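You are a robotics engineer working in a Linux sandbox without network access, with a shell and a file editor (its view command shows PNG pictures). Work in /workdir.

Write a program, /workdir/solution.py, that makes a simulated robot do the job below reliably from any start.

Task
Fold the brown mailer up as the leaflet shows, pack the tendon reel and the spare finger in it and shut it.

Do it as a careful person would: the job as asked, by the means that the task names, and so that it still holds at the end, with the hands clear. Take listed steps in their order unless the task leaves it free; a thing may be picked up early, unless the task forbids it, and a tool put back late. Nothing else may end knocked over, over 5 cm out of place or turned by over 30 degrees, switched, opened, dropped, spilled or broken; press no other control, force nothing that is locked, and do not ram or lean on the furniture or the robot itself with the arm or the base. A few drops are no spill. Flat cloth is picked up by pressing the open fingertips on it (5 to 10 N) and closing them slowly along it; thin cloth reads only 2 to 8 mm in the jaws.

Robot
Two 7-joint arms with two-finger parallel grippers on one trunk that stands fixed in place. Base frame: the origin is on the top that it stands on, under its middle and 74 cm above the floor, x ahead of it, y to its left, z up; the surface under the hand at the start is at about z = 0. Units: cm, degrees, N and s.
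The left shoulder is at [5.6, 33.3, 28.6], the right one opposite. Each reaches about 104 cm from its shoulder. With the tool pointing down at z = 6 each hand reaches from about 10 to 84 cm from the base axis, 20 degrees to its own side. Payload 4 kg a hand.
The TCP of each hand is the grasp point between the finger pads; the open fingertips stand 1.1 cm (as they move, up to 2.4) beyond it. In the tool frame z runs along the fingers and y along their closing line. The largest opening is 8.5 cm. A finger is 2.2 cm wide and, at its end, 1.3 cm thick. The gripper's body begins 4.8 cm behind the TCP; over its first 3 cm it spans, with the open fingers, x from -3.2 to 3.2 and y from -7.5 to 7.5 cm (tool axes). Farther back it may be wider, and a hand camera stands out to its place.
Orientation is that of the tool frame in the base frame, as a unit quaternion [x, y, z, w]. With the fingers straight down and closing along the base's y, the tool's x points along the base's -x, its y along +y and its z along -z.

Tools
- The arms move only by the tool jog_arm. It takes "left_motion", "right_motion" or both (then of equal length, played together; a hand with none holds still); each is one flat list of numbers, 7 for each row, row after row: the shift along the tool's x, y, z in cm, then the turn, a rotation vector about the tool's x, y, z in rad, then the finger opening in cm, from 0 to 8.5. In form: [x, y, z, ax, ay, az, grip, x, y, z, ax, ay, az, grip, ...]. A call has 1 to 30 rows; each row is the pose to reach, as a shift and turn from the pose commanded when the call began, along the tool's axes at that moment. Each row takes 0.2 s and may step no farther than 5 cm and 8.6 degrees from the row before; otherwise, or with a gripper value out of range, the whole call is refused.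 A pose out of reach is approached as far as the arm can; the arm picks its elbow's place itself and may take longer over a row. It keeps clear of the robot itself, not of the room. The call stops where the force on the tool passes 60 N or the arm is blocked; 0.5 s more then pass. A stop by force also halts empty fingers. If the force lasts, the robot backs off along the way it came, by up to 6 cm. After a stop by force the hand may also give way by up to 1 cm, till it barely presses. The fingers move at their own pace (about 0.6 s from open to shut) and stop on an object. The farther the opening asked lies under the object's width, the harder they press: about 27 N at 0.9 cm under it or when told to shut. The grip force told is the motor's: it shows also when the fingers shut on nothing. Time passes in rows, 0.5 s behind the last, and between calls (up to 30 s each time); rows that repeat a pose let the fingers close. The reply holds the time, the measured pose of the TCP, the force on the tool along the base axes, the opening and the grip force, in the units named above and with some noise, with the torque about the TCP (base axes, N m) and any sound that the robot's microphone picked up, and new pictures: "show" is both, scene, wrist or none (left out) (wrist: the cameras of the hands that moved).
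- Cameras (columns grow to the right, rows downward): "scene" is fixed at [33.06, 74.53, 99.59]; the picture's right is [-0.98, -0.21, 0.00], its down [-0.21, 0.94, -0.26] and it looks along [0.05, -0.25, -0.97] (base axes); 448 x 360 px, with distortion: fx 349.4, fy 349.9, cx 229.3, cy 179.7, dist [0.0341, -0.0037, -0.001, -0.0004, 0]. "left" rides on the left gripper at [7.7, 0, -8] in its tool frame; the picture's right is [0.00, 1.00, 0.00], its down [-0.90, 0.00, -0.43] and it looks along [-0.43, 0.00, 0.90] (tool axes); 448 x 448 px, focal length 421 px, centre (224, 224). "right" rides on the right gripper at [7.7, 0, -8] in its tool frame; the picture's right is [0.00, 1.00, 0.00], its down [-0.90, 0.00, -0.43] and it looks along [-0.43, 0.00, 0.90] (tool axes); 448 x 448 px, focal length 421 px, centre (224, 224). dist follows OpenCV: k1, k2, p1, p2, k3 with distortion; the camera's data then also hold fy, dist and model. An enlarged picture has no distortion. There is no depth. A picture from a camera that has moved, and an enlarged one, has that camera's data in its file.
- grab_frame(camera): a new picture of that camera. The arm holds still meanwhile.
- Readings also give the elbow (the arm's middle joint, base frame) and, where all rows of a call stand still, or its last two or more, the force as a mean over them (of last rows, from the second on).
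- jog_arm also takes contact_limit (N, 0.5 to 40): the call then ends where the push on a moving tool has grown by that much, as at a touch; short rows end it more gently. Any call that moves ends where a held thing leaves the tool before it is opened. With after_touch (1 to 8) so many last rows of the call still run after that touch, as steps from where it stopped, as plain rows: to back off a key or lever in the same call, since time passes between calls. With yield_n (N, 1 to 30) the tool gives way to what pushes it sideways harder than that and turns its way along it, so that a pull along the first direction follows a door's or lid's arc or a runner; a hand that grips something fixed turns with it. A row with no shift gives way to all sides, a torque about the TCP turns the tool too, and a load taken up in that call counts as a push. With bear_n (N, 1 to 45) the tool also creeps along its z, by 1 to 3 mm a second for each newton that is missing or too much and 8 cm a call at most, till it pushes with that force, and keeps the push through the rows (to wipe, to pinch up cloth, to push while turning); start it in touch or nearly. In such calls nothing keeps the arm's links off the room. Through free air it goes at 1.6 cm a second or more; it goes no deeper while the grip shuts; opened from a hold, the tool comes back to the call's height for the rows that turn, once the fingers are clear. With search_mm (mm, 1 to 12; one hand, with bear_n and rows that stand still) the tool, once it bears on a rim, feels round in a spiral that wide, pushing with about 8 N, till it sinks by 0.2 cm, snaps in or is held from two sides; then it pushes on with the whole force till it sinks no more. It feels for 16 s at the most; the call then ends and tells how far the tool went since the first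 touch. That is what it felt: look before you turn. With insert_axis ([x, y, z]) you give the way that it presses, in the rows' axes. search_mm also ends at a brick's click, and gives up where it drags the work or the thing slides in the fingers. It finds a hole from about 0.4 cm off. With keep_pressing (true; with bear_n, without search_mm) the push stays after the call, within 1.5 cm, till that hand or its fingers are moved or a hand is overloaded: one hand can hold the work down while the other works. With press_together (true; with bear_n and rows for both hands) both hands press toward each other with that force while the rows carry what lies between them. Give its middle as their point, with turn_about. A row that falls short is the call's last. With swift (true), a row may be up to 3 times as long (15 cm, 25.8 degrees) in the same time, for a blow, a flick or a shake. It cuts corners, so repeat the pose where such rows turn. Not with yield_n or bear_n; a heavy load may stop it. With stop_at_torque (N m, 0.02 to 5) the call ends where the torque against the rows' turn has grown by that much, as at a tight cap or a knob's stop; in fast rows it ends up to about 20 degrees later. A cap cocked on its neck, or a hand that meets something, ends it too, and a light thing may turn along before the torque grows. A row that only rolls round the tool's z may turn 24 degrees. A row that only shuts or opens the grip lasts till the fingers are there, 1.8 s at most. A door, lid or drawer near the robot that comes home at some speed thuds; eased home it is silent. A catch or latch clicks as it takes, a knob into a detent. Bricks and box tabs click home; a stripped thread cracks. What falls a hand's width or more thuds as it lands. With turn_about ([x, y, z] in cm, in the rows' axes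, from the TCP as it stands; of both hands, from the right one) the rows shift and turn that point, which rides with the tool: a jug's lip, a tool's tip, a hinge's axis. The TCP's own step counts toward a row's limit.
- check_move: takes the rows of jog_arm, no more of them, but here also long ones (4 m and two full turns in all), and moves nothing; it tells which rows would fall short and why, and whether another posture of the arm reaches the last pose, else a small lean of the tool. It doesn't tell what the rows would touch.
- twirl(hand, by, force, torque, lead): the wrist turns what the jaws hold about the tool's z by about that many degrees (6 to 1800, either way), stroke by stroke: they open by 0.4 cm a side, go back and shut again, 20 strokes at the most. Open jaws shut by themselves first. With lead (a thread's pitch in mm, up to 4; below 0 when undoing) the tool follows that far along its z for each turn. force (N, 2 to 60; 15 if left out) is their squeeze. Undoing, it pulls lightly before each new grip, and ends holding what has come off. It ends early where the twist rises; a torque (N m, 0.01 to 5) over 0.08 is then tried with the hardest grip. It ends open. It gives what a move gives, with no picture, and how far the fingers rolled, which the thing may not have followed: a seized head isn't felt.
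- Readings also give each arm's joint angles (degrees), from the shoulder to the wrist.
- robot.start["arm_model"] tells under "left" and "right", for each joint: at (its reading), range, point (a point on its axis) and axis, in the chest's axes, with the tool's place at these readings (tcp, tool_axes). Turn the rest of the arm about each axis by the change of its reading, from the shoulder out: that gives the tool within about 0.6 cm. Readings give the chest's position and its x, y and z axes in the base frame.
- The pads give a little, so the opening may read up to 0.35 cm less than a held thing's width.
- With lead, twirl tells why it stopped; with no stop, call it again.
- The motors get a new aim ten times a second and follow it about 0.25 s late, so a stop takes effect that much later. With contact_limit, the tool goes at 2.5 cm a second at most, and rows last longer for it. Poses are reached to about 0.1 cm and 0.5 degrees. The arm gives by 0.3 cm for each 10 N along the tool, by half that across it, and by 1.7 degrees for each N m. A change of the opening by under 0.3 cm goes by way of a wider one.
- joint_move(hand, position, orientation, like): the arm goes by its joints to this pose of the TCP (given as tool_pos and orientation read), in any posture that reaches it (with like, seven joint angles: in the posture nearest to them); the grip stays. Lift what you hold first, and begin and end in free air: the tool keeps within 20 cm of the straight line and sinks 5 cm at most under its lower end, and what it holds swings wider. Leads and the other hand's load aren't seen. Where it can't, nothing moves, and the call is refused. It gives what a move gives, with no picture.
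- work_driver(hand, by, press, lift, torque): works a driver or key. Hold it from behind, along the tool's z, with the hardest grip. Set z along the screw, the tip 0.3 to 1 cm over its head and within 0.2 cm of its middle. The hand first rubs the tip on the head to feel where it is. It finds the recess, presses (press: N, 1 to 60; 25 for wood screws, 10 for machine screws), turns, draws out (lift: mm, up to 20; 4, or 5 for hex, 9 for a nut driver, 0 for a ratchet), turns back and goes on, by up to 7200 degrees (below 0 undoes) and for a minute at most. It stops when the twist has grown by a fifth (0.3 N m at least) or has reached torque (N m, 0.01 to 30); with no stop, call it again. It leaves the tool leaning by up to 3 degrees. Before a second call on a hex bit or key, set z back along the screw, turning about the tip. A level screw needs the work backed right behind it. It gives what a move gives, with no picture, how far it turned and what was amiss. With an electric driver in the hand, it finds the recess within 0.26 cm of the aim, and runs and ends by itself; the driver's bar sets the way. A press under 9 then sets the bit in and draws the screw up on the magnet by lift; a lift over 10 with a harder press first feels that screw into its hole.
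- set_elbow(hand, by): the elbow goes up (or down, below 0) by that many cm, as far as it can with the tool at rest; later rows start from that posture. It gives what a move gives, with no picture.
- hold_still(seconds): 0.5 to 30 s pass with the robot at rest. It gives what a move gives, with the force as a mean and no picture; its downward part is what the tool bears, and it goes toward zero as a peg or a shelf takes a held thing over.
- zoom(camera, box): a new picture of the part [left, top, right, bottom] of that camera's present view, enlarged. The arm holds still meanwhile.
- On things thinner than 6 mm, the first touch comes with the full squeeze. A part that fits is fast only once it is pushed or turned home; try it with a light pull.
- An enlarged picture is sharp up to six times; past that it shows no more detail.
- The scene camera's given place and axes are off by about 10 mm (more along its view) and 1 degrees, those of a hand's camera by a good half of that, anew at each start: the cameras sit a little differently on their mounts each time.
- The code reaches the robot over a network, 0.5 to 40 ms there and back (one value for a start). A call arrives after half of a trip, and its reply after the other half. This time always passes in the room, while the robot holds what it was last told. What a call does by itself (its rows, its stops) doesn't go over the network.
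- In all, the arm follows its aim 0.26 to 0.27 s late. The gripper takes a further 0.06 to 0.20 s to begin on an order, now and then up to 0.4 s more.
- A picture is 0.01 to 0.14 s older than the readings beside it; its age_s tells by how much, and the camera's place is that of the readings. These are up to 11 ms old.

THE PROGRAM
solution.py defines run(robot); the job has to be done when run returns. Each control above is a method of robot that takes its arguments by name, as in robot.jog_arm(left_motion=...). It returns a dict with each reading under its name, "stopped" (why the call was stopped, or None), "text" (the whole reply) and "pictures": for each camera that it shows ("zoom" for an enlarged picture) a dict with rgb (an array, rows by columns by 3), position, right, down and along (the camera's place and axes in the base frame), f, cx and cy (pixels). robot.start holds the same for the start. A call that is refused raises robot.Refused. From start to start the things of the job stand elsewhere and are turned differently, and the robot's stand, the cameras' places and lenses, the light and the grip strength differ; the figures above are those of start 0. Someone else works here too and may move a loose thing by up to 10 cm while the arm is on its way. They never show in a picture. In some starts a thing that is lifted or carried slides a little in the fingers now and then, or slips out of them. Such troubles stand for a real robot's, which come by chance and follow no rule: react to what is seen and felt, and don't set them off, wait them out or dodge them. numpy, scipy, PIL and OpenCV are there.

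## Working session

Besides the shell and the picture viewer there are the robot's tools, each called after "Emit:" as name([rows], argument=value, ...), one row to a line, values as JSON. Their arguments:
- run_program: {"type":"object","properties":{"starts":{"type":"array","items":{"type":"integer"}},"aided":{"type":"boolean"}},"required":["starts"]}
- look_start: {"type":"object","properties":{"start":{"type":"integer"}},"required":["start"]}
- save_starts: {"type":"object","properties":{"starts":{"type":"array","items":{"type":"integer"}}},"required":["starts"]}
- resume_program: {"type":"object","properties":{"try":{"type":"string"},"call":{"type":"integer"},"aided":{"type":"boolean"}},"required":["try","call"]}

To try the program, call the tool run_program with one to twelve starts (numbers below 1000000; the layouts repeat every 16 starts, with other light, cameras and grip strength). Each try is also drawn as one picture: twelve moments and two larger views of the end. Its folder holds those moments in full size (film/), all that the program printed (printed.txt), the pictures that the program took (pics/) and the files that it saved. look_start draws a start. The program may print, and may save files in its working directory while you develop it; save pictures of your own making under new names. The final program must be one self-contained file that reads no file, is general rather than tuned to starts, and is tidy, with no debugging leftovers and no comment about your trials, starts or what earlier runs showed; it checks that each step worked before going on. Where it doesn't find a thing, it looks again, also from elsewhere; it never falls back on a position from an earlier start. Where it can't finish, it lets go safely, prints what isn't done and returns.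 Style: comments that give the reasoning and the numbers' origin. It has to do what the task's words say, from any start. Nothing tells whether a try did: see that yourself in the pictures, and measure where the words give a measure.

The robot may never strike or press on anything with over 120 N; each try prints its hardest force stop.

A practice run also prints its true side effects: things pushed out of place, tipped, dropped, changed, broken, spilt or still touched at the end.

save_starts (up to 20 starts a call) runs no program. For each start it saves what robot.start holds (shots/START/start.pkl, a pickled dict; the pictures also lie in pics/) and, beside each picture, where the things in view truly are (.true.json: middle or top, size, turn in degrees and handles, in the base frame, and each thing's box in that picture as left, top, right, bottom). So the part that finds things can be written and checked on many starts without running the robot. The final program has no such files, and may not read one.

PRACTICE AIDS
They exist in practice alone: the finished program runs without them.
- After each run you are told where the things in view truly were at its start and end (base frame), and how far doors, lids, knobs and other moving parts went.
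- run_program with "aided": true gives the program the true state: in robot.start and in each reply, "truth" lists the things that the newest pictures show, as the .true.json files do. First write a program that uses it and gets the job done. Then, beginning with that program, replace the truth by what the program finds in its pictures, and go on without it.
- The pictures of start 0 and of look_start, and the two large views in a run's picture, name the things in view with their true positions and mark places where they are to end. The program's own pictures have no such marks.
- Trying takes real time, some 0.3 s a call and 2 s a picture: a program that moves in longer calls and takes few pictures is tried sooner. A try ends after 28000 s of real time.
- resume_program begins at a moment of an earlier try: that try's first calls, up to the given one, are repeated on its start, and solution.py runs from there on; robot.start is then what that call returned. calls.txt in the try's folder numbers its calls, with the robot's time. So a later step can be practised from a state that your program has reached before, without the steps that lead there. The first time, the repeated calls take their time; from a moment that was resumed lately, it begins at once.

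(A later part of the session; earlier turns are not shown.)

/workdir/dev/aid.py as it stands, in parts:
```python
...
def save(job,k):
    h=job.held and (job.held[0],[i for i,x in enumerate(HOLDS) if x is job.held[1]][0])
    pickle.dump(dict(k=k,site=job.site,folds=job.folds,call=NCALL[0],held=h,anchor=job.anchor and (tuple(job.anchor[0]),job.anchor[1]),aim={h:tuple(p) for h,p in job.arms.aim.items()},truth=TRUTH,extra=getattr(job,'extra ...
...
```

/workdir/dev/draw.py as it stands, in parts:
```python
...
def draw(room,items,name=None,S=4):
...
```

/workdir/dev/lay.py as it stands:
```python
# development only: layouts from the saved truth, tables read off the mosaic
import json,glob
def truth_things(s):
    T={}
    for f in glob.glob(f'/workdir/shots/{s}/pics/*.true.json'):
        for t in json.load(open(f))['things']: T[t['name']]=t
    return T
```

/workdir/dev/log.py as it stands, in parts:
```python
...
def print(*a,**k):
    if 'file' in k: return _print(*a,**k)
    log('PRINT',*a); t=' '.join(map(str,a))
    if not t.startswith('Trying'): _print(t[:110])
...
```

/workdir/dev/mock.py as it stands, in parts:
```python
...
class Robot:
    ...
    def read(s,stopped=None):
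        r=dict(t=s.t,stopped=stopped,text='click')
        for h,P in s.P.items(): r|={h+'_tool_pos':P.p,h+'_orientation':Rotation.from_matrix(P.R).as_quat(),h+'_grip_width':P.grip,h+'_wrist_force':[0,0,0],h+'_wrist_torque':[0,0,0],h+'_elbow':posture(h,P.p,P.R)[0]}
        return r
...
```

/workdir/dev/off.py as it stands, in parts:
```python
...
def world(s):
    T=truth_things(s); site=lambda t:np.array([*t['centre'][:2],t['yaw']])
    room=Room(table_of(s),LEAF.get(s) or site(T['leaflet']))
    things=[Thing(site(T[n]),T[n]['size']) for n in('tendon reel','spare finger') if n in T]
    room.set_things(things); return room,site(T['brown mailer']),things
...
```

```bash
cd /workdir; cat src/f_looking.py; cat dev/log.py; cat dev/off.py
```

```text
# ---------------------------------------------------------------------------- getting about

class Flying:
    """Takes the hands through the air, past all that is known to be there."""

    def __init__(self, robot):
        self.room = Room()
        self.arms = Arms(robot, self.room)
        self.site = None                  # of the mailer
        self.seen = {}                    # its fold angles, as last seen
        self.held = None                  # (hand, hold) while it is being held

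    def card_dots(self):
        return raised_dots({}) if self.site is None else to_world(self.site, raised_dots(self.seen))

    def fly(self, hand, route):
        arms = self.arms
        # The route's poses are 1.5 cm apart: take longer strides except next to its ends.
        rows = [pose for k, pose in enumerate(route, 1 - len(route))
                if k % (2 if min(-k, k + len(route)) < 7 else 3) == 0]
        arms.settle(hand)
        stopped = arms.move(hand, rows)
        there = arms.pose(hand)
        if stopped or norm(there.p - route[-1].p) > 1 or norm(rotvec(there.R.T @ route[-1].R)) > 0.06:
            raise Trouble(f'the {hand} hand did not get where it was sent ({stopped or "out of reach"})')
        arms.raise_elbow(hand, 6.5)
        arms.settle(hand)

    def try_flights(self, flights):
        """Do these (hand, goal) flights one after the other, provided that there is a way for all."""
        arms, routes = self.arms, []
        poses, balls = ({hand: get(hand) for hand in HANDS} for get in (arms.pose, arms.balls))
        for hand, goal in flights:
            routes.append(air_route(self.room, hand, poses[hand], goal, balls[OTHER[hand]], self.card_dots(), arms.loads.get(hand, ())))
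            if routes[-1] is None:
                return False
            poses[hand], balls[hand] = goal, arm_balls(hand, *goal)[0]
        for (hand, _), route in zip(flights, routes):
            self.fly(hand, route)
        return True

    def asides(self, hand, poses):
        """A few flights that put an idle hand where the other one can take these poses."""
        avoid = np.concatenate([arm_balls(OTHER[hand], *poses)[0], self.arms.balls(OTHER[hand])[None]])
        return [(hand, pose) for pose in resting_poses(self.room, hand, self.arms.aim[hand], avoid)[:45:15]]

    def rise(self):
        """Take the free hands well above the card, unless the other one is busy."""
        for hand in HANDS:
            if not (self.held or self.arms.loads) and self.arms.pose(hand).p[2] < 24:
                any(self.try_flights([aside]) for aside in self.asides(hand, stacked([self.arms.pose(OTHER[hand])])))

    def travel(self, hand, goal, then=None):
        """Fly one hand; the other one steps aside if it is in the way.

        `then` are the poses that this hand is to work through, with the other one above the card's reach.
        """
        idle, poses = OTHER[hand], stacked([goal]) if then is None else then
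        clear = (balls_gap(self.arms.balls(idle), ARM_RADII, arm_balls(hand, *poses)[0], ARM_RADII).min() > 3
                 and (then is None or self.arms.pose(idle).p[2] > 25))
        return ((clear and self.try_flights([(hand, goal)]))
                or any(self.try_flights([aside, (hand, goal)]) for aside in self.asides(idle, poses)))

    def meet(self, goals):
        """Fly both hands to their goals, in whichever order leaves room."""
        orders = [[(hand, goals[hand]) for hand in order] for order in (HANDS, HANDS[::-1])]
        return (any(self.try_flights(order) for order in orders)
                or any(self.try_flights([aside, first, second]) for first, second in orders
                       for aside in self.asides(second[0], stacked([first[1]]))))


# ---------------------------------------------------------------------------- looking

class Looking(Flying):
    """Finds things with the hands' cameras; the fixed one is too coarse for the card's edges."""

    def __init__(self, robot):
        super().__init__(robot)
        self.lenses = {hand: Lens() for hand in HANDS}
        self.lying = {}                   # the sites of the items that are still on the table

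    def view(self, hand):
        picture = self.arms.call('grab_frame', camera=hand)['pictures'][hand]
        return View(picture, robot_balls(*map(self.arms.balls, HANDS)), self.lenses[hand])

    def look_round(self, inwards):
        """Six pictures from each hand, turned round high up and this far towards the robot's middle."""
        arms, rows, views = self.arms, {}, []
        middle = np.mean([[SHOULDER[hand], arms.pose(hand).p] for hand in HANDS], (0, 1))
        for hand in HANDS:
            pose = arms.pose(hand)
            rows[hand] = polar(hand, pose._replace(p=pose.p + inwards * unit((middle - pose.p) * [1, 1, 0])))
            rows[hand][1:5] = np.clip(rows[hand][1], 28, 44), 44, 0, 0
            arms.shift(hand, Z * max(38 - pose.p[2], 0))
            if not self.try_flights([(hand, picked(from_polar(hand, [rows[hand]], OPEN), 0))]):
                rows[hand] = polar(hand, arms.pose(hand))
        for hand, row in rows.items():
            for roll in np.arange(-150, 151, 60) * (-1 if row[5] > 0 else 1):
                goal = np.r_[row[:5], roll]
                arms.move(hand, [Pose(*pose) for pose in zip(*from_polar(hand, polar_line(row, goal)[::-4][::-1], OPEN))])
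                views.append(self.view(hand))
                row = goal
            self.lenses[hand].wood = self.lenses[hand].wood or table_colour(views[-6:])
        return views

    def survey(self):
        """Find the blank, the table, the leaflet and the items."""
        views = []
        for inwards in (10, 16, -12):
            views += self.look_round(inwards)
            site, match = find(views, card_pattern({}))
            if match > 0.5:
                self.site = fit_card(views, site, {}, calibrate=True).site
                table = find_table(views, self.site)
                leaflet, match = find(views, LEAFLET, table, None, (table.yaw, 25))
                if match > 0.5:
                    break
        else:
            raise Trouble('the blank and its leaflet were not found')
        self.room = self.arms.room = Room(table, leaflet)
        for item in LOOKS:
            self.note(item, find_item(views, item, table)[0])
        # The flat blank is a known pattern: seen from several sides, it shows how each camera sits on its mount.
        close = []
        for hand in HANDS * 3:
            close += self.look_at_card(close, [hand])
        fit = fit_card(views + close, self.site, {}, calibrate=True)
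        self.site = fit.site
        if fit.share < 0.75:
            self.find_card()
        for item in LOOKS:
            self.locate(item)

    def look_at(self, target, distance, hands=HANDS, unlike=(), worth=None):
        """A list with one picture of the target, from another side than the views `unlike`; or an empty one.

        `worth` tells how many cm of travel a camera's place is worth.
        """
        worth = worth or (lambda camera: 300 * camera.sees(target + ring(5, 0)).mean())
        arms, poses, options = self.arms, looking_poses(target, distance), []
        busy = set(arms.loads) | set(self.held[:1] if self.held else ())
        for hand in set(hands) - busy:
            now, other = polar(hand, arms.pose(hand)), arms.balls(OTHER[hand])
            for k in np.nonzero(comfort(self.room, hand, poses) > 1)[0]:
                pose = picked(poses, k)
                balls = arm_balls(hand, *pose)[0]
                crowded, camera = balls_gap(balls, ARM_RADII, other, ARM_RADII) < 3, hand_camera(pose, robot_balls(balls, other))
                if not (crowded and busy):
                    novel = min([0.7 * distance] + [norm(camera.p - view.p) for view in unlike]) / distance
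                    cost = norm((polar(hand, pose) - now) * POLAR_CM) + 60 * crowded
                    options.append((cost - 150 * novel - worth(camera), hand, k))
        for _, hand, k in sorted(options)[:12:2]:
            if self.try_flights([(hand, picked(poses, k))]) if busy else self.travel(hand, picked(poses, k)):
                return [self.view(hand)]
        return []

    def look_at_card(self, unlike, hands=HANDS, names=(), wide=False):
        """A picture with many of the card's edges in it, above all those of the panels named."""
        sets = [points[shows] for points, _, shows in (card_edges(self.seen, part) for part in (PANELS, family(names)) if part)]
        sets[0] = sets[0][::3]
        middle = np.mean([(points.min(0) + points.max(0)) / 2 for points in sets], 0)

        def worth(camera):
            return sum(200 * in_sight(camera, self.site, self.seen, points).mean() for points in sets)

        for distance in (55, 46) if wide else (46, 38, 55) if len(self.seen) < 2 else (40, 48, 33):
            views = self.look_at(to_world(self.site, middle), distance, hands, unlike, worth)
            if views:
                return views
        return []

    def find_card(self, step=None):
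        """Measure the site and the folds anew, after a try at this step if one is given."""
        self.rise()
        names = step.goal if step else ()
        views = self.look_at_card([], names=names)
        for wide, sure in ((False, SURE), (True, SURE), (True, 0.9 * SURE)):
            views += self.look_at_card(views, names=names, wide=wide)
            if not views:
                continue
            fit = read_card(views, self.site, self.seen, step)
            if fit.share < SURE:                                  # somebody may have moved it
                site = find(views, card_pattern(self.seen), self.room.table, self.site, (self.site[2], 40))[0]
                fit = max(fit, read_card(views, site, self.seen, step), key=lambda fit: fit.share)
            if fit.share >= sure and fit.doubt < 0.25:
                self.site, self.seen = fit.site, fit.folds
                return
        raise Trouble('the mailer was not found again')

    def card_has_moved(self, hands=HANDS):
        """A glance from where the hands stand.  It only raises the alarm: so close up, few edges show."""
        fit = fit_card([self.view(hand) for hand in hands], self.site, self.seen)
        moved = norm((fit.site - self.site) * [1, 1, 0.2])
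        return fit.doubt < 9 and (fit.share < 0.45 or moved > 0.6)

    def note(self, item, site):
        """Where an item lies on the table now; None once it is taken."""
        self.lying = {other: place for other, place in {**self.lying, item: site}.items() if place is not None}
        self.room.set_things([Thing(place, other.size) for other, place in self.lying.items()])

    def locate(self, item, near=None):
        """Find an item close up; failing that from further off, and at last all over the table."""
        table, near = self.room.table, self.lying[item] if near is None else near
        views, spots = [], level_grid((15, 0), 75, 25).reshape(-1, 3)
        spots = spots[table.depth(spots) > 3]
        spots = [near * [1, 1, 0]] * 2 + list(spots[np.argsort(norm(spots - near * [1, 1, 0]))])
        for spot in [None] + spots:
            if spot is not None:
                views += self.look_at(spot, 48, unlike=views[-1:])
                near, match = find_item(views[-1:], item, table) if views else (near, 0)
                if match < 0.5:
                    continue
            close = self.look_at(near * [1, 1, 0], 26) or self.look_at(near * [1, 1, 0], 34)
            site, match = find_item(close, item, table, near) if close else (near, 0)
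            if match > 0.7:
                return self.note(item, site)
        raise Trouble(f'the {item.name} was not found')

# ======================= development logging (works aided and unaided) =======================
import pickle,os,time,sys,traceback,base64
np.set_printoptions(precision=2,suppress=True,linewidth=200)
TRUTH={}; NCALL=[-1]; REC=[]; T0=time.time(); JOB=[None]; TAG=['survey']; LOGF=open('log.txt','w')
CHEAT=globals().get('CHEAT',False); STATE=globals().get('STATE'); SAVE=globals().get('SAVE',True)
def log(*a): print(f'{JOB[0].arms.reading["t"]:4.0f}s c{NCALL[0]}',*a,file=LOGF,flush=True)
def note_truth(r):
    for t in r.get('truth') or []:
        if t['name']!='lid': TRUTH[t['name'].replace('brown mailer ','')]=t
def wrapm(cls,name):
    def deco(f):
        old=getattr(cls,name); setattr(cls,name,lambda self,*a,**k:f(old,self,*a,**k))
    return deco
@wrapm(Arms,'call')
def _(old,self,control,**k):
    NCALL[0]+=1; b4=self.reading; r=old(self,control,**k); note_truth(r)
    if 'left_tool_pos' in r:
        K=[f'{h}_{w}' for h in HANDS for w in('tool_pos','orientation','joint angles','elbow')]
        if 'left_joint angles' in r: pickle.dump((NCALL[0],control,k,{h:tuple(p) for h,p in self.aim.items()},{q:b4[q] for q in K},{q:r[q] for q in K},r['stopped']),open('moves.pkl','ab'))
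        for h in HANDS:
            g=JOB[0].room.gap(np.array(r[f'{h}_elbow'],float)[None],JOB[0].room.furniture)[0]
            if g<8 and f'{h}_motion' in k: log(f'   elbow {h} {g:.1f} from furniture, {norm(posture(h,*self.pose(h)[:2])[0]-r[f"{h}_elbow"]):.1f} off')
    if 'click' in r['text'] or 'thud' in r['text']: log('   heard',[l[:60] for l in r['text'].split('\n') if 'click' in l or 'thud' in l])
    if r.get('stopped') and 'as much as was asked' not in r['stopped']: log('   stop:',r['stopped'][:110])
    for ln in r['text'].split('\n'):
        if control=='jog_arm' and ('out of reach' in ln or 'sound' in ln.lower()): log('   ~',ln[:130])
    return r
SHORT=lambda n:''.join(w[0] for w in n.split()) if n not in('lid','left lid wing','right lid wing') else {'lid':'lid','left lid wing':'lwing','right lid wing':'rwing'}[n]
def tfolds(): return {k:t['now'] for k,t in TRUTH.items() if k in PANELS and 'now' in t}
def tsite(n): t=TRUTH[n]; return np.array([*t['centre'][:2],t['yaw']],float)
def serr(site,n='brown mailer'):
    if n not in TRUTH: return np.zeros(3)
    t=tsite(n); return np.r_[to_local(t,site*[1,1,0])[:2],wrap(site[2]-t[2])].round(1)+0.
@wrapm(Looking,'view')
def _(old,self,hand):
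    v=old(self,hand)
    if SAVE and TAG[0]!='survey':
        REC.append(dict(tag=TAG[0],call=NCALL[0],hand=hand,p=v.p,R=v.R,f=v.f,centre=v.centre,balls=v.balls,png=cv2.imencode('.png',v.rgb)[1],
                    error=v.lens.error.copy(),wood=v.lens.wood,site=self.site.copy(),seen=dict(self.seen),truth={k:(t.get('now'),t.get('centre'),t.get('yaw')) for k,t in TRUTH.items()}))
        pickle.dump(REC[-1],open('rec.pkl','ab')); REC.clear()
    return v
@wrapm(Looking,'survey')
def _(old,self):
    JOB[0]=self; note_truth(self.arms.robot.start); old(self)
    log('survey',self.site,serr(self.site),self.room.table,self.room.leaflet,[(s,serr(s,i.name)) for i,s in self.lying.items()],[l.error for l in self.lenses.values()]); TAG[0]='x'
FITS=[]
_rc=read_card
def read_card(*a): FITS.append(_rc(*a)); return FITS[-1]
NF=[0]
@wrapm(Looking,'find_card')
def _(old,self,step=None):
    names=family(step.goal) if step else ()
    NF[0]+=1; was,TAG[0]=TAG[0],('find',NF[0],step and step.title); FITS.clear(); before=self.site; fail=None
    try: old(self,step)
    except Trouble as t: fail=t
    TAG[0]=was; T=tfolds(); e=serr(self.site)
    log(f'  find{NF[0]}','prior',serr(before),'err',e,' '.join(f'{f.share:.2f}/{f.doubt:.2f}' for f in FITS),' '.join(f'{SHORT(k)}={v:.0f}'+(f'({T[k]:.0f})' if k in T else '') for k,v in self.seen.items() if k in names or abs(v-T.get(k,v))>6 or (not T and names)),fail or '')
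    if CHEAT:
        if fail or norm(e*[1,1,.2])>.45: log('  CHEAT site'); self.site=tsite('brown mailer')
        self.seen={k:T.get(k,v) or .1 for k,v in self.seen.items()}
    elif fail: raise fail
_fc=fit_card
def fit_card(*a,**k): LASTFIT[:]=[_fc(*a,**k)]; return LASTFIT[0]
LASTFIT=[]
@wrapm(Looking,'card_has_moved')
def _(old,self,*a):
    NF[0]+=1; was,TAG[0]=TAG[0],('glance',NF[0],()); r=old(self,*a); TAG[0]=was; f=LASTFIT[0]
    log(f'  glance{NF[0]}','prior',serr(self.site),'fit',serr(f.site),f'{f.share:.2f}/{f.doubt:.2f}','ALARM' if r else '')
    return norm(serr(self.site)*[1,1,.2])>.6 if CHEAT else r
_fi=find_item
def find_item(views,item,*a):
    r=_fi(views,item,*a)
    if TAG[0]!='survey': log('  item',item.name,r[0],f'{r[1]:.2f}',serr(r[0],item.name))
    return r
@wrapm(Holding,'slide')
def _(old,self,route): log('  slide',len(route),route[0],route[-1]); old(self,route)
@wrapm(Holding,'take_hold')
def _(old,self,hand,hold,force):
    old(self,hand,hold,force); H=hold.pose; log('  hold',hand,hold.kind,(H.p+H.R[:,2]*2).round(1),f'lean {lean_of(H.R):.0f} g {self.arms.pose(hand).grip:.2f}')
@wrapm(Bending,'start_flap')
def _(old,self,*a):
    r=old(self,*a)
    if r is None: log('  flap slipped')
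    return r
@wrapm(Bending,'bend')
def _(old,self,step,plan):
    R=plan.stroke[2].R; log('  bend',plan.worker,f'm {plan.margin:.1f}','axis',-R[:,2].round(1),'cam',R[:,0].round(1),'tip',(plan.stroke[2].p+R[:,2]*2.4).round(1)); old(self,step,plan)
@wrapm(Packing,'set_down')
def _(old,self,pose):
    old(self,pose); log('  set down tcp z',self.left_at[2].round(2))
@wrapm(Job,'attempt')
def _(old,self,steps):
    try: return old(self,steps)
    except Trouble as t: log('  TROUBLE',t); raise
@wrapm(Job,'worked')
def _(old,self,step,clicked):
    r=old(self,step,clicked)
    if step.kind=='pack' and step.subject.name in TRUTH: t=TRUTH[step.subject.name]; log('  in box',to_local(tsite('brown mailer'),t['centre']),wrap(t['yaw']-tsite('brown mailer')[2]))
    if not r: log('  NOT DONE')
    return r
@wrapm(Job,'do')
def _(old,self,steps):
    k=17-len(steps); h=self.held and (self.held[0],[i for i,x in enumerate(HOLDS) if x is self.held[1]][0])
    pickle.dump(dict(k=k,call=NCALL[0],site=self.site,folds=self.folds,seen=self.seen,held=h,anchor=self.anchor and (tuple(self.anchor[0]),self.anchor[1]),aim={h:tuple(p) for h,p in self.arms.aim.items()},
        table=tuple(self.room.table),leaflet=self.room.leaflet,lying={i.name:s for i,s in self.lying.items()},lens={h:(l.error,l.wood) for h,l in self.lenses.items()},pressing=self.arms.pressing,truth=TRUTH,
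        reading={k:v for k,v in self.arms.reading.items() if k not in('pictures','truth','text','arm_model')}),open(f'state{k}.pkl','wb'))
    log(f'== {k} {steps[0].title} [{time.time()-T0:.0f}s]',self.site.round(1))
    if k>=globals().get('LAST',99): raise Trouble('dev stop')
    old(self,steps)
ARM_MODEL={'left': {'at': [-21.21, 26.53, 20.82, 86.28, -9.77, 68.96, -136.46], 'range': [[-175.0, 175.0], [-126.0, 126.0], [-175.0, 175.0], [2.0, 145.0], [-175.0, 175.0], [-117.0, 117.0], [-175.0, 175.0]], 'point': [[6.0, 33.0, -12.83], [5.81, 33.5, 0.0], [14.34, 37.49, 18.83], [23.5, 40.41, 37.55], [38.01, 53.33, 29.97], [45.19, 60.13, 26.17], [45.2, 60.13, 9.43]], 'axis': [[0.0, 0.0, -1.0], [-0.3618, 0.9323, 0.0], [0.4164, 0.1616, 0.8947], [-0.6346, 0.7563, 0.1588], [0.6767, 0.6431, -0.3586], [-0.6888, 0.725, 0.0004], [0.0001, 0.0006, -1.0]], 'slides': [False, False, False, False, False, False, False], 'tcp': [45.21, 60.14, -4.78], 'tool_axes': [[-1.0, 0.0002, -0.0001], [0.0002, 1.0, 0.0006], [0.0001, 0.0006, -1.0]]}, 'right': {'at': [49.74, 24.94, -0.73, 71.02, 0.36, 84.02, 129.58], 'range': [[-175.0, 175.0], [-126.0, 126.0], [-175.0, 175.0], [2.0, 145.0], [-175.0, 175.0], [-117.0, 117.0], [-175.0, 175.0]], 'point': [[6.0, -33.0, -12.83], [6.41, -33.35, 0.0], [12.63, -26.99, 19.08], [17.87, -19.82, 38.16], [30.58, -3.43, 36.0], [37.28, 4.71, 34.9], [37.28, 4.71, 18.16]], 'axis': [[0.0, 0.0, 1.0], [-0.7632, 0.6462, 0.0], [-0.2724, -0.3217, -0.9068], [-0.7705, 0.6374, 0.0054], [-0.6335, -0.7668, 0.1037], [-0.771, 0.6369, -0.001], [-0.0011, 0.0002, 1.0]], 'slides': [False, False, False, False, False, False, False], 'tcp': [37.3, 4.71, 3.95], 'tool_axes': [[-1.0, -0.0004, -0.0011], [-0.0004, 1.0, -0.0002], [0.0011, -0.0002, -1.0]]}}
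if STATE:
    D=pickle.loads(base64.b64decode(STATE)); _ls=leaflet_steps
    def leaflet_steps(): return _ls()[D['k']:]
    @wrapm(Arms,'__init__')
    def _(old,self,robot,room):
        if 'left_tool_pos' not in robot.start: robot.start.update(D['reading'])
        robot.start.setdefault('arm_model',ARM_MODEL); old(self,robot,room)
    def _resume(j):
        JOB[0]=j; TAG[0]='x'; TRUTH.update(D['truth']); NCALL[0]=D['call']; j.room=j.arms.room=Room(Table(*D['table']),D['leaflet']); j.site,j.folds,j.seen=D['site'],D['folds'],D['seen']
        for i in LOOKS: j.note(i,D['lying'].get(i.name))
        j.held=D['held'] and (D['held'][0],HOLDS[D['held'][1]]); j.anchor=D['anchor'] and (Pose(*D['anchor'][0]),D['anchor'][1]); j.arms.pressing=D['pressing']
        j.arms.aim={h:Pose(*p) for h,p in D['aim'].items()}
        for h,l in j.lenses.items(): l.error,l.wood=D['lens'][h]
    Looking.survey=_resume
_run=run
_print=print
def print(*a,**k):
    if 'file' in k: return _print(*a,**k)
    log('PRINT',*a); t=' '.join(map(str,a))
    if not t.startswith('Trying'): _print(t[:110])
def run(robot):
    try: _run(robot)
    except Exception: traceback.print_exc(file=LOGF); LOGF.flush(); print('CRASH',traceback.format_exc()[-300:])
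    log('end',f'[{time.time()-T0:.0f}s]',' '.join(f'{SHORT(k)}={v:.0f}' for k,v in tfolds().items()))
import sys,time,glob,pickle,os
exec(''.join(open(f).read() for f in sorted(glob.glob('/workdir/src/[abc]_*.py'))+['/workdir/dev/lay.py','/workdir/dev/tables.py']))
np.set_printoptions(precision=1,suppress=True,linewidth=200)
def world(s):
    T=truth_things(s); site=lambda t:np.array([*t['centre'][:2],t['yaw']])
    room=Room(table_of(s),LEAF.get(s) or site(T['leaflet']))
    things=[Thing(site(T[n]),T[n]['size']) for n in('tendon reel','spare finger') if n in T]
    room.set_things(things); return room,site(T['brown mailer']),things
if __name__=='__main__':
    steps=[s.prepare() for s in leaflet_steps() if s.kind!='pack']
    print('best possible',[round(float(np.minimum(np.minimum(3*s.stroke_room[:,None],3*getattr(s,'hold_room',1)),2*s.apart).max()),1) for s in steps])
    for s in map(int,sys.argv[1:]):
        t=time.time(); room,site,things=world(s); print('== layout',s,site)
        k=0; line=''
        while k<len(steps):
            if k==11: room.set_things([])
            p=next(plans(room,steps[k],site),None)
            if p is None or p.margin<(.8 if k else .2):
                sl=Slides(room,site,steps[k].before); t1=time.time(); c=better_site(room,sl,steps[k:11] if k<11 else steps[k:],.9)
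                c=[] if c is None else [c]
                if not c and p is None: line+=f'\n   STUCK at {steps[k].subject} reachable {np.isfinite(sl.cost).sum()}'; break
                if c: site=sl.sites[c[0]]; site[2]=wrap(site[2]); line+=f'\n   slide {sl.cost[c[0]]:.0f} to {site} [{time.time()-t1:.0f}s]: '; p=next(plans(room,steps[k],site))
            line+=f' {k}{p.worker[0]}{p.margin:.1f}'; k+=1
        print(line,f'  ({time.time()-t:.0f}s)',flush=True)
```

```bash
cd /workdir; cat src/e_views.py
```

```text
# ---------------------------------------------------------------------------- pictures

CAMERA_AT = np.array([7.7, 0, -8])                               # a hand's camera, in the tool frame
CAMERA_AXES = np.array([[0, 1, 0], [-0.903, 0, -0.43], [-0.43, 0, 0.903]]).T
COLUMNS = np.array([(*shoulder[:2], z, 5.0) for shoulder in SHOULDER.values() for z in range(2, 33, 5)]
                   + [(-1.5, 0, 3, 5.5), (-7, 0, 10.5, 4.5), (-1, 0, 10.5, 4.5), (5, 0, 10.5, 4.5)]
                   + [(-1 - 21 * share, 0, 10 + 65 * share, 3.8) for share in np.linspace(0, 1, 15)])


def robot_balls(*arms):
    return np.concatenate([COLUMNS] + [np.column_stack([balls, ARM_RADII]) for balls in arms])


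class Lens:
    """What has been learnt about one hand's camera."""

    def __init__(self):
        self.error = np.zeros(6)          # of its mount: shift in cm and turn in degrees, along its own axes
        self.wood = None                  # redness and yellowness of the table, under this camera's colour cast


class Camera:
    """A pinhole camera among balls (x, y, z, radius) that hide things from it."""

    def __init__(self, p, R, balls, lens, f=421., centre=(224, 224), size=(448, 448)):
        self.p, self.R, self.lens = np.array(p, float), np.array(R, float), lens
        self.f, self.centre, self.size = f, np.array(centre) - 0.5, np.array(size)
        self.balls = balls[norm(balls[:, :3] - self.p) > balls[:, 3] + 1.5]

    def placed(self):
        error = self.lens.error
        return self.p + self.R @ error[:3], self.R @ Rotation.from_rotvec(np.radians(error[3:])).as_matrix()

    def pixels(self, points):
        p, R = self.placed()
        q = (points - p) @ R
        return q[..., :2] / np.maximum(q[..., 2:], 0.01) * self.f + self.centre

    def sees(self, points, border=6):
        """Which points are in the picture and not behind the robot."""
        pixels = self.pixels(points)
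        seen = ((pixels >= border) & (pixels <= self.size - 1 - border)).all(-1)
        rays, centres = points[seen] - self.p, self.balls[:, :3] - self.p
        ahead = unit(rays) @ centres.T
        along = np.clip(ahead, 0, norm(rays)[:, None])
        seen[seen] = ((centres ** 2).sum(-1) - 2 * along * ahead + along ** 2 > (self.balls[:, 3] + 0.5) ** 2).all(-1)
        return seen


class View(Camera):
    """A picture from a hand's camera."""

    def __init__(self, picture, balls, lens):
        super().__init__(picture['position'], np.transpose([picture[axis] for axis in ('right', 'down', 'along')]), balls, lens,
                         picture['f'], (picture['cx'], picture['cy']), picture['rgb'].shape[1::-1])
        self.rgb = picture['rgb']
        # In log ratios a colour cast is a mere offset.  Grain and gloss move the wood's colour along
        # the line R/G = 0.45 G/B, so redness is counted from that line: card 0.05, dark red floor 0.3.
        red, green, blue = cv2.split(np.log(cv2.GaussianBlur(self.rgb.astype('f4'), (0, 0), 1.2) + 4))
        self.yellow = green - blue
        self.red = red - green - 0.45 * self.yellow
        self.light = green

    def hidden(self):
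        """NaN where the robot stands before the table, else 0."""
        pixels = np.moveaxis(np.mgrid[2:self.size[1]:4, 2:self.size[0]:4][::-1], 0, -1)
        p, R = self.placed()
        rays = np.insert((pixels - self.centre) / self.f, 2, 1, -1) @ R.T
        seen = self.sees(p - rays * p[2] / np.minimum(rays[..., 2:], -0.01), 0)
        return cv2.resize(np.where(seen, 0, np.nan).astype('f4'), tuple(self.size), interpolation=cv2.INTER_NEAREST)

    @functools.lru_cache(maxsize=64)
    def looks_like(self, kind):
        """1 for the pixels of that kind of surface, 0 for the others."""
        red, yellow = self.red - self.lens.wood[0], self.yellow - self.lens.wood[1]
        wood, grey = (abs(yellow) < 0.18) & (abs(red) < 0.13), (yellow < -0.2) & (abs(red) < 0.11)
        dim = self.light < (np.median(self.light[wood]) if wood.any() else 0) - 0.35
        return self.hidden + {
            'wood': wood, 'table': wood & (abs(red + 0.015) < 0.05), 'card': wood * np.clip((red - 0.01) / 0.035, 0, 1),
            'white': grey & ~dim, 'dark': grey & dim, 'floor': (red > 0.15) & (yellow < -0.15),
            'red': red > 0.45, 'blue': yellow < -0.62}[kind]


def table_colour(views):
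    """The table is the least red of the wooden things in the room, and fills most of the pictures."""
    red, yellow = (np.concatenate([getattr(view, name)[::4, ::4].ravel() for view in views]) for name in ('red', 'yellow'))
    red, yellow = (values[abs(yellow - 0.4) < 0.17] for values in (red, yellow))
    mode = np.percentile(red, 20)
    for _ in range(6):
        near = abs(red - mode) < 0.015
        mode = red[near].mean()
    return mode, np.median(yellow[near])


def hand_camera(pose, balls):
    return Camera(pose.p + pose.R @ CAMERA_AT, pose.R @ CAMERA_AXES, balls, Lens())


def looking_poses(target, distance):
    """Open hands all round whose camera has the target a little above the middle of its picture."""
    ray = unit(CAMERA_AXES @ (0, -0.08, 1))
    leans = [(0, 0)] + list(itertools.product(range(0, 360, 45), (20, 38)))
    R = np.array([leaned(upright(yaw), rot(Z, towards) @ X, lean) for yaw in range(0, 360, 30) for towards, lean in leans])
    R = R[(R @ ray)[:, 2] < -0.7]                                 # no flatter than 45 degrees
    return Pose(target - R @ (CAMERA_AT + ray * distance), R, np.full(len(R), OPEN))


# ---------------------------------------------------------------------------- finding things by their colours

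def level_grid(centre, reach, cell):
    steps = np.arange(-round(reach / cell), round(reach / cell) + 1) * cell
    return np.stack(np.meshgrid(centre[0] + steps, centre[1] + steps, [0], indexing='ij'), -1)[:, :, 0]


def mosaic(views, kind, points):
    """For a grid of points: the share of the pictures that show this kind of surface there, or NaN."""
    layers = np.array([cv2.remap(view.looks_like(kind).astype('f4'), view.pixels(points).astype('f4'), None,
                                 cv2.INTER_LINEAR, borderValue=np.nan) for view in views])
    count = np.isfinite(layers).sum(0)
    return np.nansum(layers, 0) / np.where(count, count, np.nan)


def best_stretch(values):
    """Start and end of the run of values with the greatest sum."""
    sums = np.r_[0, np.cumsum(values)]
    end = np.argmax(sums - np.minimum.accumulate(sums))
    return np.argmin(sums[:end + 1]), end


def find_table(views, blank):
    """The rectangle with the most table and the least else; its front is the side with the most floor beyond."""
    reach, cell = 110, 0.5
    grid = level_grid((0, 0), reach, cell)
    top, white, floor = (mosaic(views, kind, grid) for kind in ('table', 'white', 'floor'))
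    worth = np.nan_to_num(1.5 * top + 0.4 * white - floor - 0.5, nan=-0.02).astype('f4')     # the leaflet stands on it
    worth[(norm(grid - to_world(blank, 5 * Y)) < 24) & ~(floor > 0.1)] = 0.3

    def rectangle(yaw):
        cells = ((grid @ rot(Z, yaw).T + reach) / cell).astype('f4')
        turned = cv2.remap(worth, cells[..., 1], cells[..., 0], cv2.INTER_LINEAR)
        x0, x1 = best_stretch(np.maximum(turned, 0).sum(1) - 1)
        for _ in range(2):
            y0, y1 = best_stretch(turned[x0:x1].sum(0))
            x0, x1 = best_stretch(turned[:, y0:y1].sum(1))
        return turned[x0:x1, y0:y1].sum(), Table(yaw, np.array([x0, y0]) * cell - reach, np.array([x1 - 1, y1 - 1]) * cell - reach)

    def floor_in_front(table):
        q = to_local((0, 0, table.yaw), grid[floor > 0.5])
        return ((q[:, 0] > table.low[0]) & (q[:, 0] < table.high[0]) & (abs(q[:, 1] - table.low[1] + 12) < 12)).sum()

    yaw = max(range(0, 90, 3), key=lambda yaw: rectangle(yaw)[0])
    yaw = max(yaw + np.arange(-2, 2, 0.25), key=lambda yaw: rectangle(yaw)[0])
    tables = [rectangle(float(wrap(yaw + turn)))[1] for turn in (0, 90, 180, 270)]
    return max(sorted(tables, key=lambda table: table.high[1] - table.low[1])[:2], key=floor_in_front)


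def match(views, pattern, grid, yaws, allowed=True):
    """The site on a grid that a pattern fits best, and the fit: 1 at best, 0 for nothing.

    A pattern lists (kind of surface, points in the thing's frame, weight); a negative weight
    tells where that surface is not to be seen.
    """
    cell, size = grid[1, 0, 0] - grid[0, 0, 0], len(grid)
    border = int(max(norm(points[:, :2]).max() for _, points, _ in pattern) / cell) + 2
    wide = level_grid(grid[size // 2, size // 2], (size // 2 + border) * cell, cell)

    @functools.cache
    def layer(kind, z):
        return np.nan_to_num(mosaic(views, kind, wide + Z * z)).astype('f4')

    fits = np.zeros((len(yaws), size, size), 'f4')
    for fit, yaw in zip(fits, yaws):
        for kind, points, weight in pattern:
            corners = (points @ rot(Z, yaw).T / cell + border).round().astype(int)
            for (i, j, _), z in zip(corners, points[:, 2]):
                fit += weight / len(points) * layer(kind, z)[i:i + size, j:j + size]
    fits = np.where(allowed, fits, -9)
    best, cells = np.unravel_index(fits.argmax(), fits.shape), np.argwhere(fits >= fits.max() - 0.01)
    k, i, j = cells[(abs(cells - best) <= 8).all(1)].T            # the middle of a flat top
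    return np.array([*grid[i, j, :2].mean(0), wrap(yaws[k].mean())]), float(fits[best])


def find(views, pattern, table=None, near=None, turns=(0, 180)):
    """Search the whole table, or near a site, with yaws of turns[0] +- turns[1]; then sharpen the best match."""
    radius = max(norm(points[:, :2]).max() for _, points, _ in pattern)
    cell = 1. if radius > 10 else 0.5
    grid = level_grid((15, 0), 85, cell) if near is None else level_grid(near, 14, cell)
    step = np.degrees(1.5 * cell / radius)
    yaws = turns[0] + np.linspace(-turns[1], turns[1], int(2 * turns[1] / step) + 1)
    site, _ = match(views, pattern, grid, yaws, table is None or table.depth(grid) > 1)
    return match(views, pattern, level_grid(site, 2 * cell, cell / 5), site[2] + np.linspace(-step, step, 9) * (turns[1] > 0))


def patch(xs, ys, zs):
    return np.array(list(itertools.product(xs, ys, zs)), float)


def ring(radius, z, count=20):
    return rot(Z, np.arange(count) * 360 / count) @ X * radius + Z * z


def easel_face(xs, zs):
    points = patch(xs, [-9.65], zs)
    return points + Y * points[:, 2:] * 0.563


# Sizes and colours are from rectified close-ups.  The leaflet leans back on an easel; its margin is white.
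LEAFLET = [('white', easel_face(np.linspace(-20.3, 20.3, 15), [0.6]), 0.5),
           ('white', easel_face(np.linspace(-20, 20, 13), (3, 7, 11, 15)), 0.5),
           ('table', easel_face((-20, -17, -10, 0, 10, 17, 20), (0.6, 3, 7, 11)), -0.7),
           ('white', patch(np.linspace(-20, 20, 15), (-10.6, -12.5), [0]), -0.7),
           ('white', easel_face((-26, -23.5, -22, 22, 23.5, 26), (0.6, 3)), -0.7)]
LOOKS = {
    FINGER: [('red', patch((-5.3, -4.5, 3.95, 5.3), (-0.3, 0.3), [1.5]), 0.35), ('red', patch((-6.3, -3.6, 3.1, 6.3), (-0.3, 0.3), [1.5]), -0.2),
             ('blue', patch((-2.3, -1.5, -0.65), (-0.55, 0.55), [1.5]), 0.35),
             ('wood', patch(np.linspace(-4.5, 4, 9), (-1.4, 1.4), [1.5]), 0.3), ('wood', patch(np.linspace(-4.5, 4, 9), (-0.6, 0.6), [1.5]), -0.3)],
    REEL: [('dark', ring(2.15, 1.7), 0.6), ('dark', ring(0.8, 1.7, 6), 0.4), ('dark', ring(2.9, 1.7), -0.6), ('dark', ring(3.8, 1.7), -0.4)]}


def find_item(views, item, table, near=None):
    return find(views, LOOKS[item], table, near, (0, 180 * (item is FINGER)))


def card_pattern(folds):
    """Card all along the inside of the mailer's outline, as seen from above, and none just outside it."""
    dots = np.concatenate([on_panel(name, DOTS[name], folds) for name in PANELS])
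    grid = level_grid((0, 5), 27, 1.5).reshape(-1, 3)
    gaps = norm(grid[:, None, :2] - dots[:, :2])
    grid[:, 2] = (np.where(gaps < gaps.min(1, keepdims=True) + 0.7, dots[:, 2], 0).max(1) / 3).round() * 3
    outside = gaps.min(1) > 0.9
    inward = norm(grid[:, None, :2] - grid[outside, :2]).min(1)
    return [('card', grid[~outside & (inward > 1.6) & (inward < 4)], 1), ('card', grid[outside & (gaps.min(1) < 2.6)], -1)]


# ---------------------------------------------------------------------------- fitting the card's edges

def _edges(name):
    """Points along a panel's outline and the way it runs there, without the creases of its flaps."""
    outline = PANELS[name].outline
    points, ways = [], []
    for a, b in zip(outline, np.roll(outline, -1, 0)):
        count = round(norm(b - a) / 0.7)
        points += [a + (b - a) * (k + 0.5) / count for k in range(count)]
        ways += [unit(b - a)] * count
    points, free = np.array(points), np.ones(len(points), bool)
    for flap in PANELS.values():
        if flap.parent == name:
            free &= ~within(flap.outline, points + 0.2 * flap.out[:2])
    return points[free], np.array(ways)[free]


EDGES = {name: _edges(name) for name in PANELS}


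def card_edges(folds, names=PANELS):
    """Points on the card's edges, a second set a little further along them, and which of them can show.

    A crease shows as an edge only once it is bent.
    """
    parts = []
    for name in names:
        panel, (points, ways) = PANELS[name], EDGES[name]
        shows = (abs(points @ panel.out[:2] - panel.crease) > 0.01) | (abs(folds.get(name, 0)) > 35)
        parts.append((on_panel(name, points, folds), on_panel(name, points + 0.1 * ways, folds), shows))
    return map(np.concatenate, zip(*parts))


def in_sight(camera, site, folds, points):
    """Which points (mailer frame) the camera sees, past the robot and the card itself."""
    eye, seen = to_local(site, camera.p), camera.sees(to_world(site, points))
    for name, panel in PANELS.items():
        R, t = placement(name, folds)
        origin, rays = (eye - t) @ R - Z * CARD / 2, (points - eye) @ R
        share = -origin[2] / np.where(abs(rays[:, 2]) > 1e-9, rays[:, 2], 1e-9)
        hits = origin[:2] + rays[:, :2] * share[:, None]
        sides = unit(np.roll(panel.outline, -1, 0) - panel.outline) @ [[0, 1], [-1, 0]]
        beyond = hits @ sides.T - (panel.outline * sides).sum(1)              # every panel is convex
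        inside = (beyond > -0.2).all(1) | (beyond < 0.2).all(1)
        seen &= ~(inside & (share > 0) & ((1 - share) * norm(rays) > 0.5))
    return seen


def edge_profiles(view, points, further, reach):
    """How much of an edge (0 to 1) there is at each pixel across these edges, and the way across."""
    pixels = view.pixels(points)
    along = unit(view.pixels(further) - pixels)
    across = along @ [[0, 1], [-1, 0]]
    spots = (pixels[:, None, None] + across[:, None, None] * np.arange(-reach - 1, reach + 2)[:, None, None]
             + along[:, None, None] * np.array([-3, 0, 3])[:, None]).astype('f4').reshape(len(points), -1, 2)
    squared = 0
    for image, typical in ((view.light, 0.045), (view.red, 0.016)):           # of a plain edge, over two pixels
        values = cv2.remap(image, spots, None, cv2.INTER_LINEAR, borderMode=cv2.BORDER_REPLICATE).reshape(len(points), -1, 3).mean(2)
        squared += ((values[:, 2:] - values[:, :-2]) / typical) ** 2
    ridge = squared / ndimage.maximum_filter1d(squared + 1e-9, 7, axis=1)     # keeps a strong edge as narrow as a weak one
    return squared / (1 + squared) * ridge ** 2, across


Fit = namedtuple('Fit', 'site folds share doubt')
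MOUNT_DOUBT = np.array([0.4, 0.4, 0.6, 0.6, 0.6, 0.6])            # of a Lens.error, as the robot's data give it


def fit_card(views, site, folds, reach=1.5, calibrate=False, panels=PANELS):
    """Move the model so that its edges lie on those in the pictures.

    The unknowns are the site, the bent creases' angles and, to calibrate, the cameras' mounts.
    The site is first searched on a grid within `reach`; then all are drawn to the nearest edges,
    with a pull that narrows from round to round.  `share` is that of the model's edges that
    were found, and `doubt` how unsure the site's x and y remain.
    """
    folds = {**folds, **locked(folds)}
    bent = [name for name in panels if folds.get(name) and name not in locked(folds)]
    lenses = list(dict.fromkeys(view.lens for view in views)) if calibrate else []
    doubts = np.concatenate([[3, 3, 6], [5.] * len(bent), *[MOUNT_DOUBT] * len(lenses)])
    first = np.concatenate([site, [folds[name] for name in bent], *[np.zeros(6)] * len(lenses)])
    values, offsets = first.copy(), np.arange(-45, 46)

    def state(values):
        for lens, error in zip(lenses, values[3 + len(bent):].reshape(-1, 6)):
            lens.error = error
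        return values[:3], {**folds, **dict(zip(bent, values[3:]))}

    def measure():
        """Edge profiles, and by how many pixels each unknown moves each edge across itself."""
        moved = []
        for step in np.eye(len(values)) * 0.05:
            site, now = state(values + step)
            points = to_world(site, next(card_edges(now, panels)))
            moved.append([view.pixels(points) for view in views])
        site, now = state(values)
        points, further, shows = card_edges(now, panels)
        profiles, slopes = [np.zeros((0, len(offsets)))], [np.zeros((0, len(values)))]
        for view, there in zip(views, np.swapaxes(moved, 0, 1)):
            seen = shows & in_sight(view, site, now, points)
            if seen.any():
                here, ahead = to_world(site, points[seen]), to_world(site, further[seen])
                profile, across = edge_profiles(view, here, ahead, offsets[-1])
                profiles.append(profile)
                slopes.append(((there[:, seen] - view.pixels(here)) * across).sum(-1).T / 0.05)
        return np.concatenate(profiles), np.concatenate(slopes)

    profiles, slopes = measure()
    if len(profiles) < 20:
        return Fit(site, folds, 0., 9.)
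    # Edges that hang on unsure angles count for little in the search: their profiles are smeared.
    smear = np.hypot(norm(slopes[:, 3:] * doubts[3:]), 2)
    blurred = np.array([ndimage.gaussian_filter1d(row - row.mean(), width, mode='constant') for row, width in zip(profiles, smear)])
    steps = np.arange(-reach, reach + 0.1, 0.25)
    grid = np.array(list(itertools.product(steps, steps, steps[::2] * 3)))
    index = np.clip((grid @ slopes[:, :3].T).round().astype(int) - offsets[0], 0, len(offsets) - 1)
    values[:3] += grid[blurred[np.arange(len(blurred)), index].sum(1).argmax()]

    for widths in ((1, 0.8, 0.6), (0.45, 0.3, 0.2), (0.1, 0.05, 0, 0)):
        (profiles, slopes), change = measure(), np.zeros(len(values))
        for width in np.repeat(widths, 3):
            spread = np.hypot(width * norm(slopes[:, 3:] * doubts[3:]), 1.5 + 2 * width)
            pull = profiles ** 2 * np.exp(-0.5 * ((offsets - (slopes @ change)[:, None]) / spread[:, None]) ** 2)
            found = pull.sum(1) / (pull.sum(1) + 0.15)
            # Neighbouring points err alike, so that each is worth a tenth of a measurement.
            weighted = slopes.T * found / spread ** 2 * 0.1
            covariance = np.linalg.inv(weighted @ slopes + np.diag(doubts ** -2.))
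            change = covariance @ (weighted @ (pull @ offsets / (pull.sum(1) + 1e-9)) + (first - values) / doubts ** 2)
        values += change
    return Fit(*state(values), float((found > 0.5).mean()), float(np.sqrt(np.linalg.eigvalsh(covariance[:2, :2]).max())))


def family(names):
    """These panels and all that hang on them."""
    found = []
    for name, panel in PANELS.items():
        if name in names or panel.parent in found:
            found.append(name)
    return found


def edge_score(views, site, folds, panels):
    """By how many the points of these panels' edges that are found outnumber those that are missed."""
    (points, further, shows), score = card_edges(folds, panels), 0
    for view in views:
        seen = shows & in_sight(view, site, folds, points)
        if seen.any():
            profile = edge_profiles(view, to_world(site, points[seen]), to_world(site, further[seen]), 3)[0]
            score += (2 * profile.max(1) - 1).sum()
    return score


SURE = 0.8                                # of the edges have to be found for a fit to count


def read_card(views, site, folds, step=None):
    """After a try at a step: place the card by the panels that it left alone, then try all shapes of the others."""
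    if step is None:
        return fit_card(views, site, folds)
    moved = family(step.goal)
    fit = fit_card(views, site, folds, panels=[name for name in PANELS if name not in moved])

    def score(shape):
        return edge_score(views, fit.site, shape, moved) - sum(abs(shape[name] - folds.get(name, 0)) for name in step.goal) / 50

    return fit_card(views, fit.site, max(step.outcomes(fit.folds), key=score), 0.5)
```

```bash
cd /workdir; (OMP_NUM_THREADS=1 python dev/off.py 13 14 > /tmp/o1.txt 2>&1 &) ; OMP_NUM_THREADS=1 python dev/off.py 8 12 > /tmp/o2.txt 2>&1; sleep 20; cat /tmp/o1.txt /tmp/o2.txt; cat dev/mock.py; cat dev/draw.py
```

```text
best possible [6.6, 6.7, 1.8, 2.5, 2.3, 2.5, 2.3, 2.1, 1.2, 2.1, 1.2, 1.8, 1.8, 2.7, 2.6]
== layout 13 [ 12.5  10.9 -80. ]
 0r0.3
   STUCK at back wall reachable 302   (17s)
== layout 14 [ 19. -21.  99.]
 0r0.4
   slide 27 to [  25.   -9. -161.] [7s]:  1r2.3 2r1.8 3r2.5 4r1.9
   slide 29 to [ 25.   3. -41.] [17s]:  5r2.0 6r1.9 7l2.1 8l1.2 9r1.9
   slide 3 to [ 25.   0. -41.] [4s]:  10l1.2 11r1.5 12r1.6 13l2.7 14l1.7   (73s)
best possible [6.6, 6.7, 1.8, 2.5, 2.3, 2.5, 2.3, 2.1, 1.2, 2.1, 1.2, 1.8, 1.8, 2.7, 2.6]
== layout 8 [  21.5   45.5 -120. ]
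 0l2.3
   slide 8 to [  24.5   39.5 -110. ] [1s]:  1l1.9 2r1.8
   slide 12 to [ 24.5  48.5 -70. ] [6s]:  3l2.5 4l1.9 5r2.5 6r1.9
   slide 14 to [ 33.5  39.5 -90. ] [3s]:  7r1.5 8r1.2 9l2.1 10l1.2
   slide 29 to [  30.5   60.5 -180. ] [24s]:  11l1.3 12l1.8 13l2.7
   slide 23 to [ 24.5  48.5 100. ] [5s]:  14l1.8   (112s)
== layout 12 [ 17.5  20.1 -76. ]
 0r2.3
   slide 38 to [23.5  8.1 64. ] [0s]:  1r1.6 2r1.8
   STUCK at left back ear reachable 959   (34s)
import sys,glob,os,pickle,time
os.makedirs('/tmp/mock',exist_ok=True); S=int(sys.argv[1]); os.makedirs(f'/tmp/mock/{S}',exist_ok=True); os.chdir(f'/tmp/mock/{S}')
for f in sorted(glob.glob('/workdir/src/[a-g]_*.py'))+['/workdir/dev/tables.py']: exec(compile(open(f).read(),f,'exec'))
rng=np.random.default_rng(S); L={k:np.array(v,float) for k,v in LAY[S%16].items()}; L.setdefault('leaflet',np.array(LEAF.get(S%16,(0,0,0)),float))
class Robot:
    class Refused(Exception): pass
    def __init__(s):
        st=pickle.load(open(f'/workdir/shots/{S%16}/start.pkl','rb')); s.t=0
        s.P={h:Pose(np.array(st[h+'_tool_pos'])+[0,0,15],Rotation.from_quat(st[h+'_orientation']).as_matrix(),8.5) for h in HANDS}; s.start=s.read()
    def read(s,stopped=None):
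        r=dict(t=s.t,stopped=stopped,text='click')
        for h,P in s.P.items(): r|={h+'_tool_pos':P.p,h+'_orientation':Rotation.from_matrix(P.R).as_quat(),h+'_grip_width':P.grip,h+'_wrist_force':[0,0,0],h+'_wrist_torque':[0,0,0],h+'_elbow':posture(h,P.p,P.R)[0]}
        return r
    def jog_arm(s,**k):
        h=[h for h in HANDS if h+'_motion' in k][0]; rows=np.reshape(k[h+'_motion'],(-1,7)); P=JOB[0].arms.aim[h]; r=rows[-1]; s.t+=.5+.2*len(rows); stop=None; d=P.R@r[:3]
        assert len(rows)<=30 and 0<=rows[:,6].min() and rows[:,6].max()<=8.5
        if k.get('contact_limit',9)<3: d=d*.55; stop='touch as much as was asked'
        if 'bear_n' in k: w=P.R@k['insert_axis']; d=d-w*k['bear_n']*(.015+.015*(w@P.R[:,2])**2)
        g={3.8:5,.6:1.8}.get(round(r[6],3),max(r[6],.23))
        s.P[h]=Pose(P.p+d,P.R@Rotation.from_rotvec(r[3:6]).as_matrix(),g); return s.read(stop)
def view(self,hand): return hand_camera(self.arms.pose(hand),COLUMNS)
Looking.view=view
def survey(j):
    j.room=j.arms.room=Room(table_of(S),L['leaflet']); j.site=L['brown mailer']+(S>15)*rng.normal(size=3)*[2,2,3]
    for i in LOOKS: j.note(i,L[i.name]+(S>15)*rng.normal(size=3)*[2,2,20])
    c=[]
    for h in HANDS*3: c+=j.look_at_card(c,[h])
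    print('calibration views',len(c),file=LOGF)
    for i in LOOKS: j.locate(i)
Looking.survey=survey
def read_card(v,site,folds,names): return Fit(site+(S>15)*rng.normal(size=3)*[.3,.3,1],folds,1.*bool(v),.1)
def fit_card(v,site,folds): return Fit(site,folds,1.,.1)
def find_item(v,item,table,near): return np.array([*near[:2],near[2] if table else 0]),1.
Arms.elbows=lambda s,h,rows:posture(h,*stacked(rows)[:2])[0]
Holding.even_out=lambda *a:None
Bending.start_flap=lambda self,h,lift,b:b.p-rot(Z,self.site[2])@lift.out*1.3
SAVE=False
exec(compile(open('/workdir/dev/log.py').read(),'log.py','exec'))
@wrapm(Looking,'look_at')
def _(old,self,*a,**k):
    t=time.time(); NT[0]=0; r=old(self,*a,**k)
    if not r or NT[0]>1 or time.time()-t>3: log('   look',a[1],len(r),'tries',NT[0],f'{time.time()-t:.1f}s')
    return r
NT=[0]
@wrapm(Flying,'try_flights')
def _(old,self,f):
    NT[0]+=1; return old(self,f)
print(S,end=' '); run(Robot()); print('  ',f'{time.time()-T0:.0f}s cpu, sim {JOB[0].arms.reading["t"]:.0f}s, calls {NCALL[0]}')
from PIL import Image
def draw(room,items,name=None,S=4):
    g=np.stack(np.meshgrid(np.arange(-50,80,1/S),np.arange(-60,90,1/S),[1.],indexing='ij'),-1)[:,:,0]
    im=np.zeros((*g.shape[:2],3),'u1')+40; im[room.table.depth(g)>0]=(200,190,150); im[room.gap(g+[0,0,19])<0]=(150,150,190); im[room.gap(g)<0]=(90,90,160)
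    im=im.copy()
    for site,folds,col in items:
        for n,p in PANELS.items():
            P=to_world(site,on_panel(n,p.outline,folds)); cv2.polylines(im,[((P[:,1::-1]+[60,50])*S).round().astype('i4')],True,col,1)
    im=im[::-1,::-1]
    if name: Image.fromarray(im).save(f'/workdir/v/{name}.png')
    return im
```

```bash
cd /workdir; cat > /tmp/d1.py <<'E'
import sys
sys.argv=['x']
exec(open('/workdir/dev/off.py').read().split("if __name__")[0]); exec(open('/workdir/dev/draw.py').read())
ims=[]
for s in (8,12,13,14):
    room,site,things=world(s); ims.append(draw(room,[(site,{},(255,0,0))],S=3)); print(s,site,[t.site for t in things],room.table,room.leaflet)
Image.fromarray(np.vstack([np.hstack(ims[:2]),np.hstack(ims[2:])])).save('/workdir/v/a.png')
E
python /tmp/d1.py
```

```text
8 [  21.5   45.5 -120. ] [array([  47.4,   50.9, -120. ]), array([ 42.9,  65.3, 176. ])] Table(yaw=-135, low=array([-80.5, -26. ]), high=array([39.5, 44. ])) [  51.     6.7 -138. ]
12 [ 17.5  20.1 -76. ] [array([  40.1,   41.9, -162. ]), array([ 27.2,  47.2, -86. ])] Table(yaw=-135, low=array([-65.5, -26. ]), high=array([54.5, 44. ])) [  47.7    7.7 -130. ]
13 [ 12.5  10.9 -80. ] [array([ 18.9,  32.5, -85. ]), array([ 33.,  35., -45.])] Table(yaw=-90, low=array([-47. ,  -6.5]), high=array([73. , 63.5])) [ 49.2   5.1 -93. ]
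14 [ 19. -21.  99.] [array([ 28. , -43.8,  81. ]), array([  19.8,  -55.6, -101. ])] Table(yaw=90, low=array([-62., -31.]), high=array([58., 39.])) (-22.7, -26.1, 95)
```

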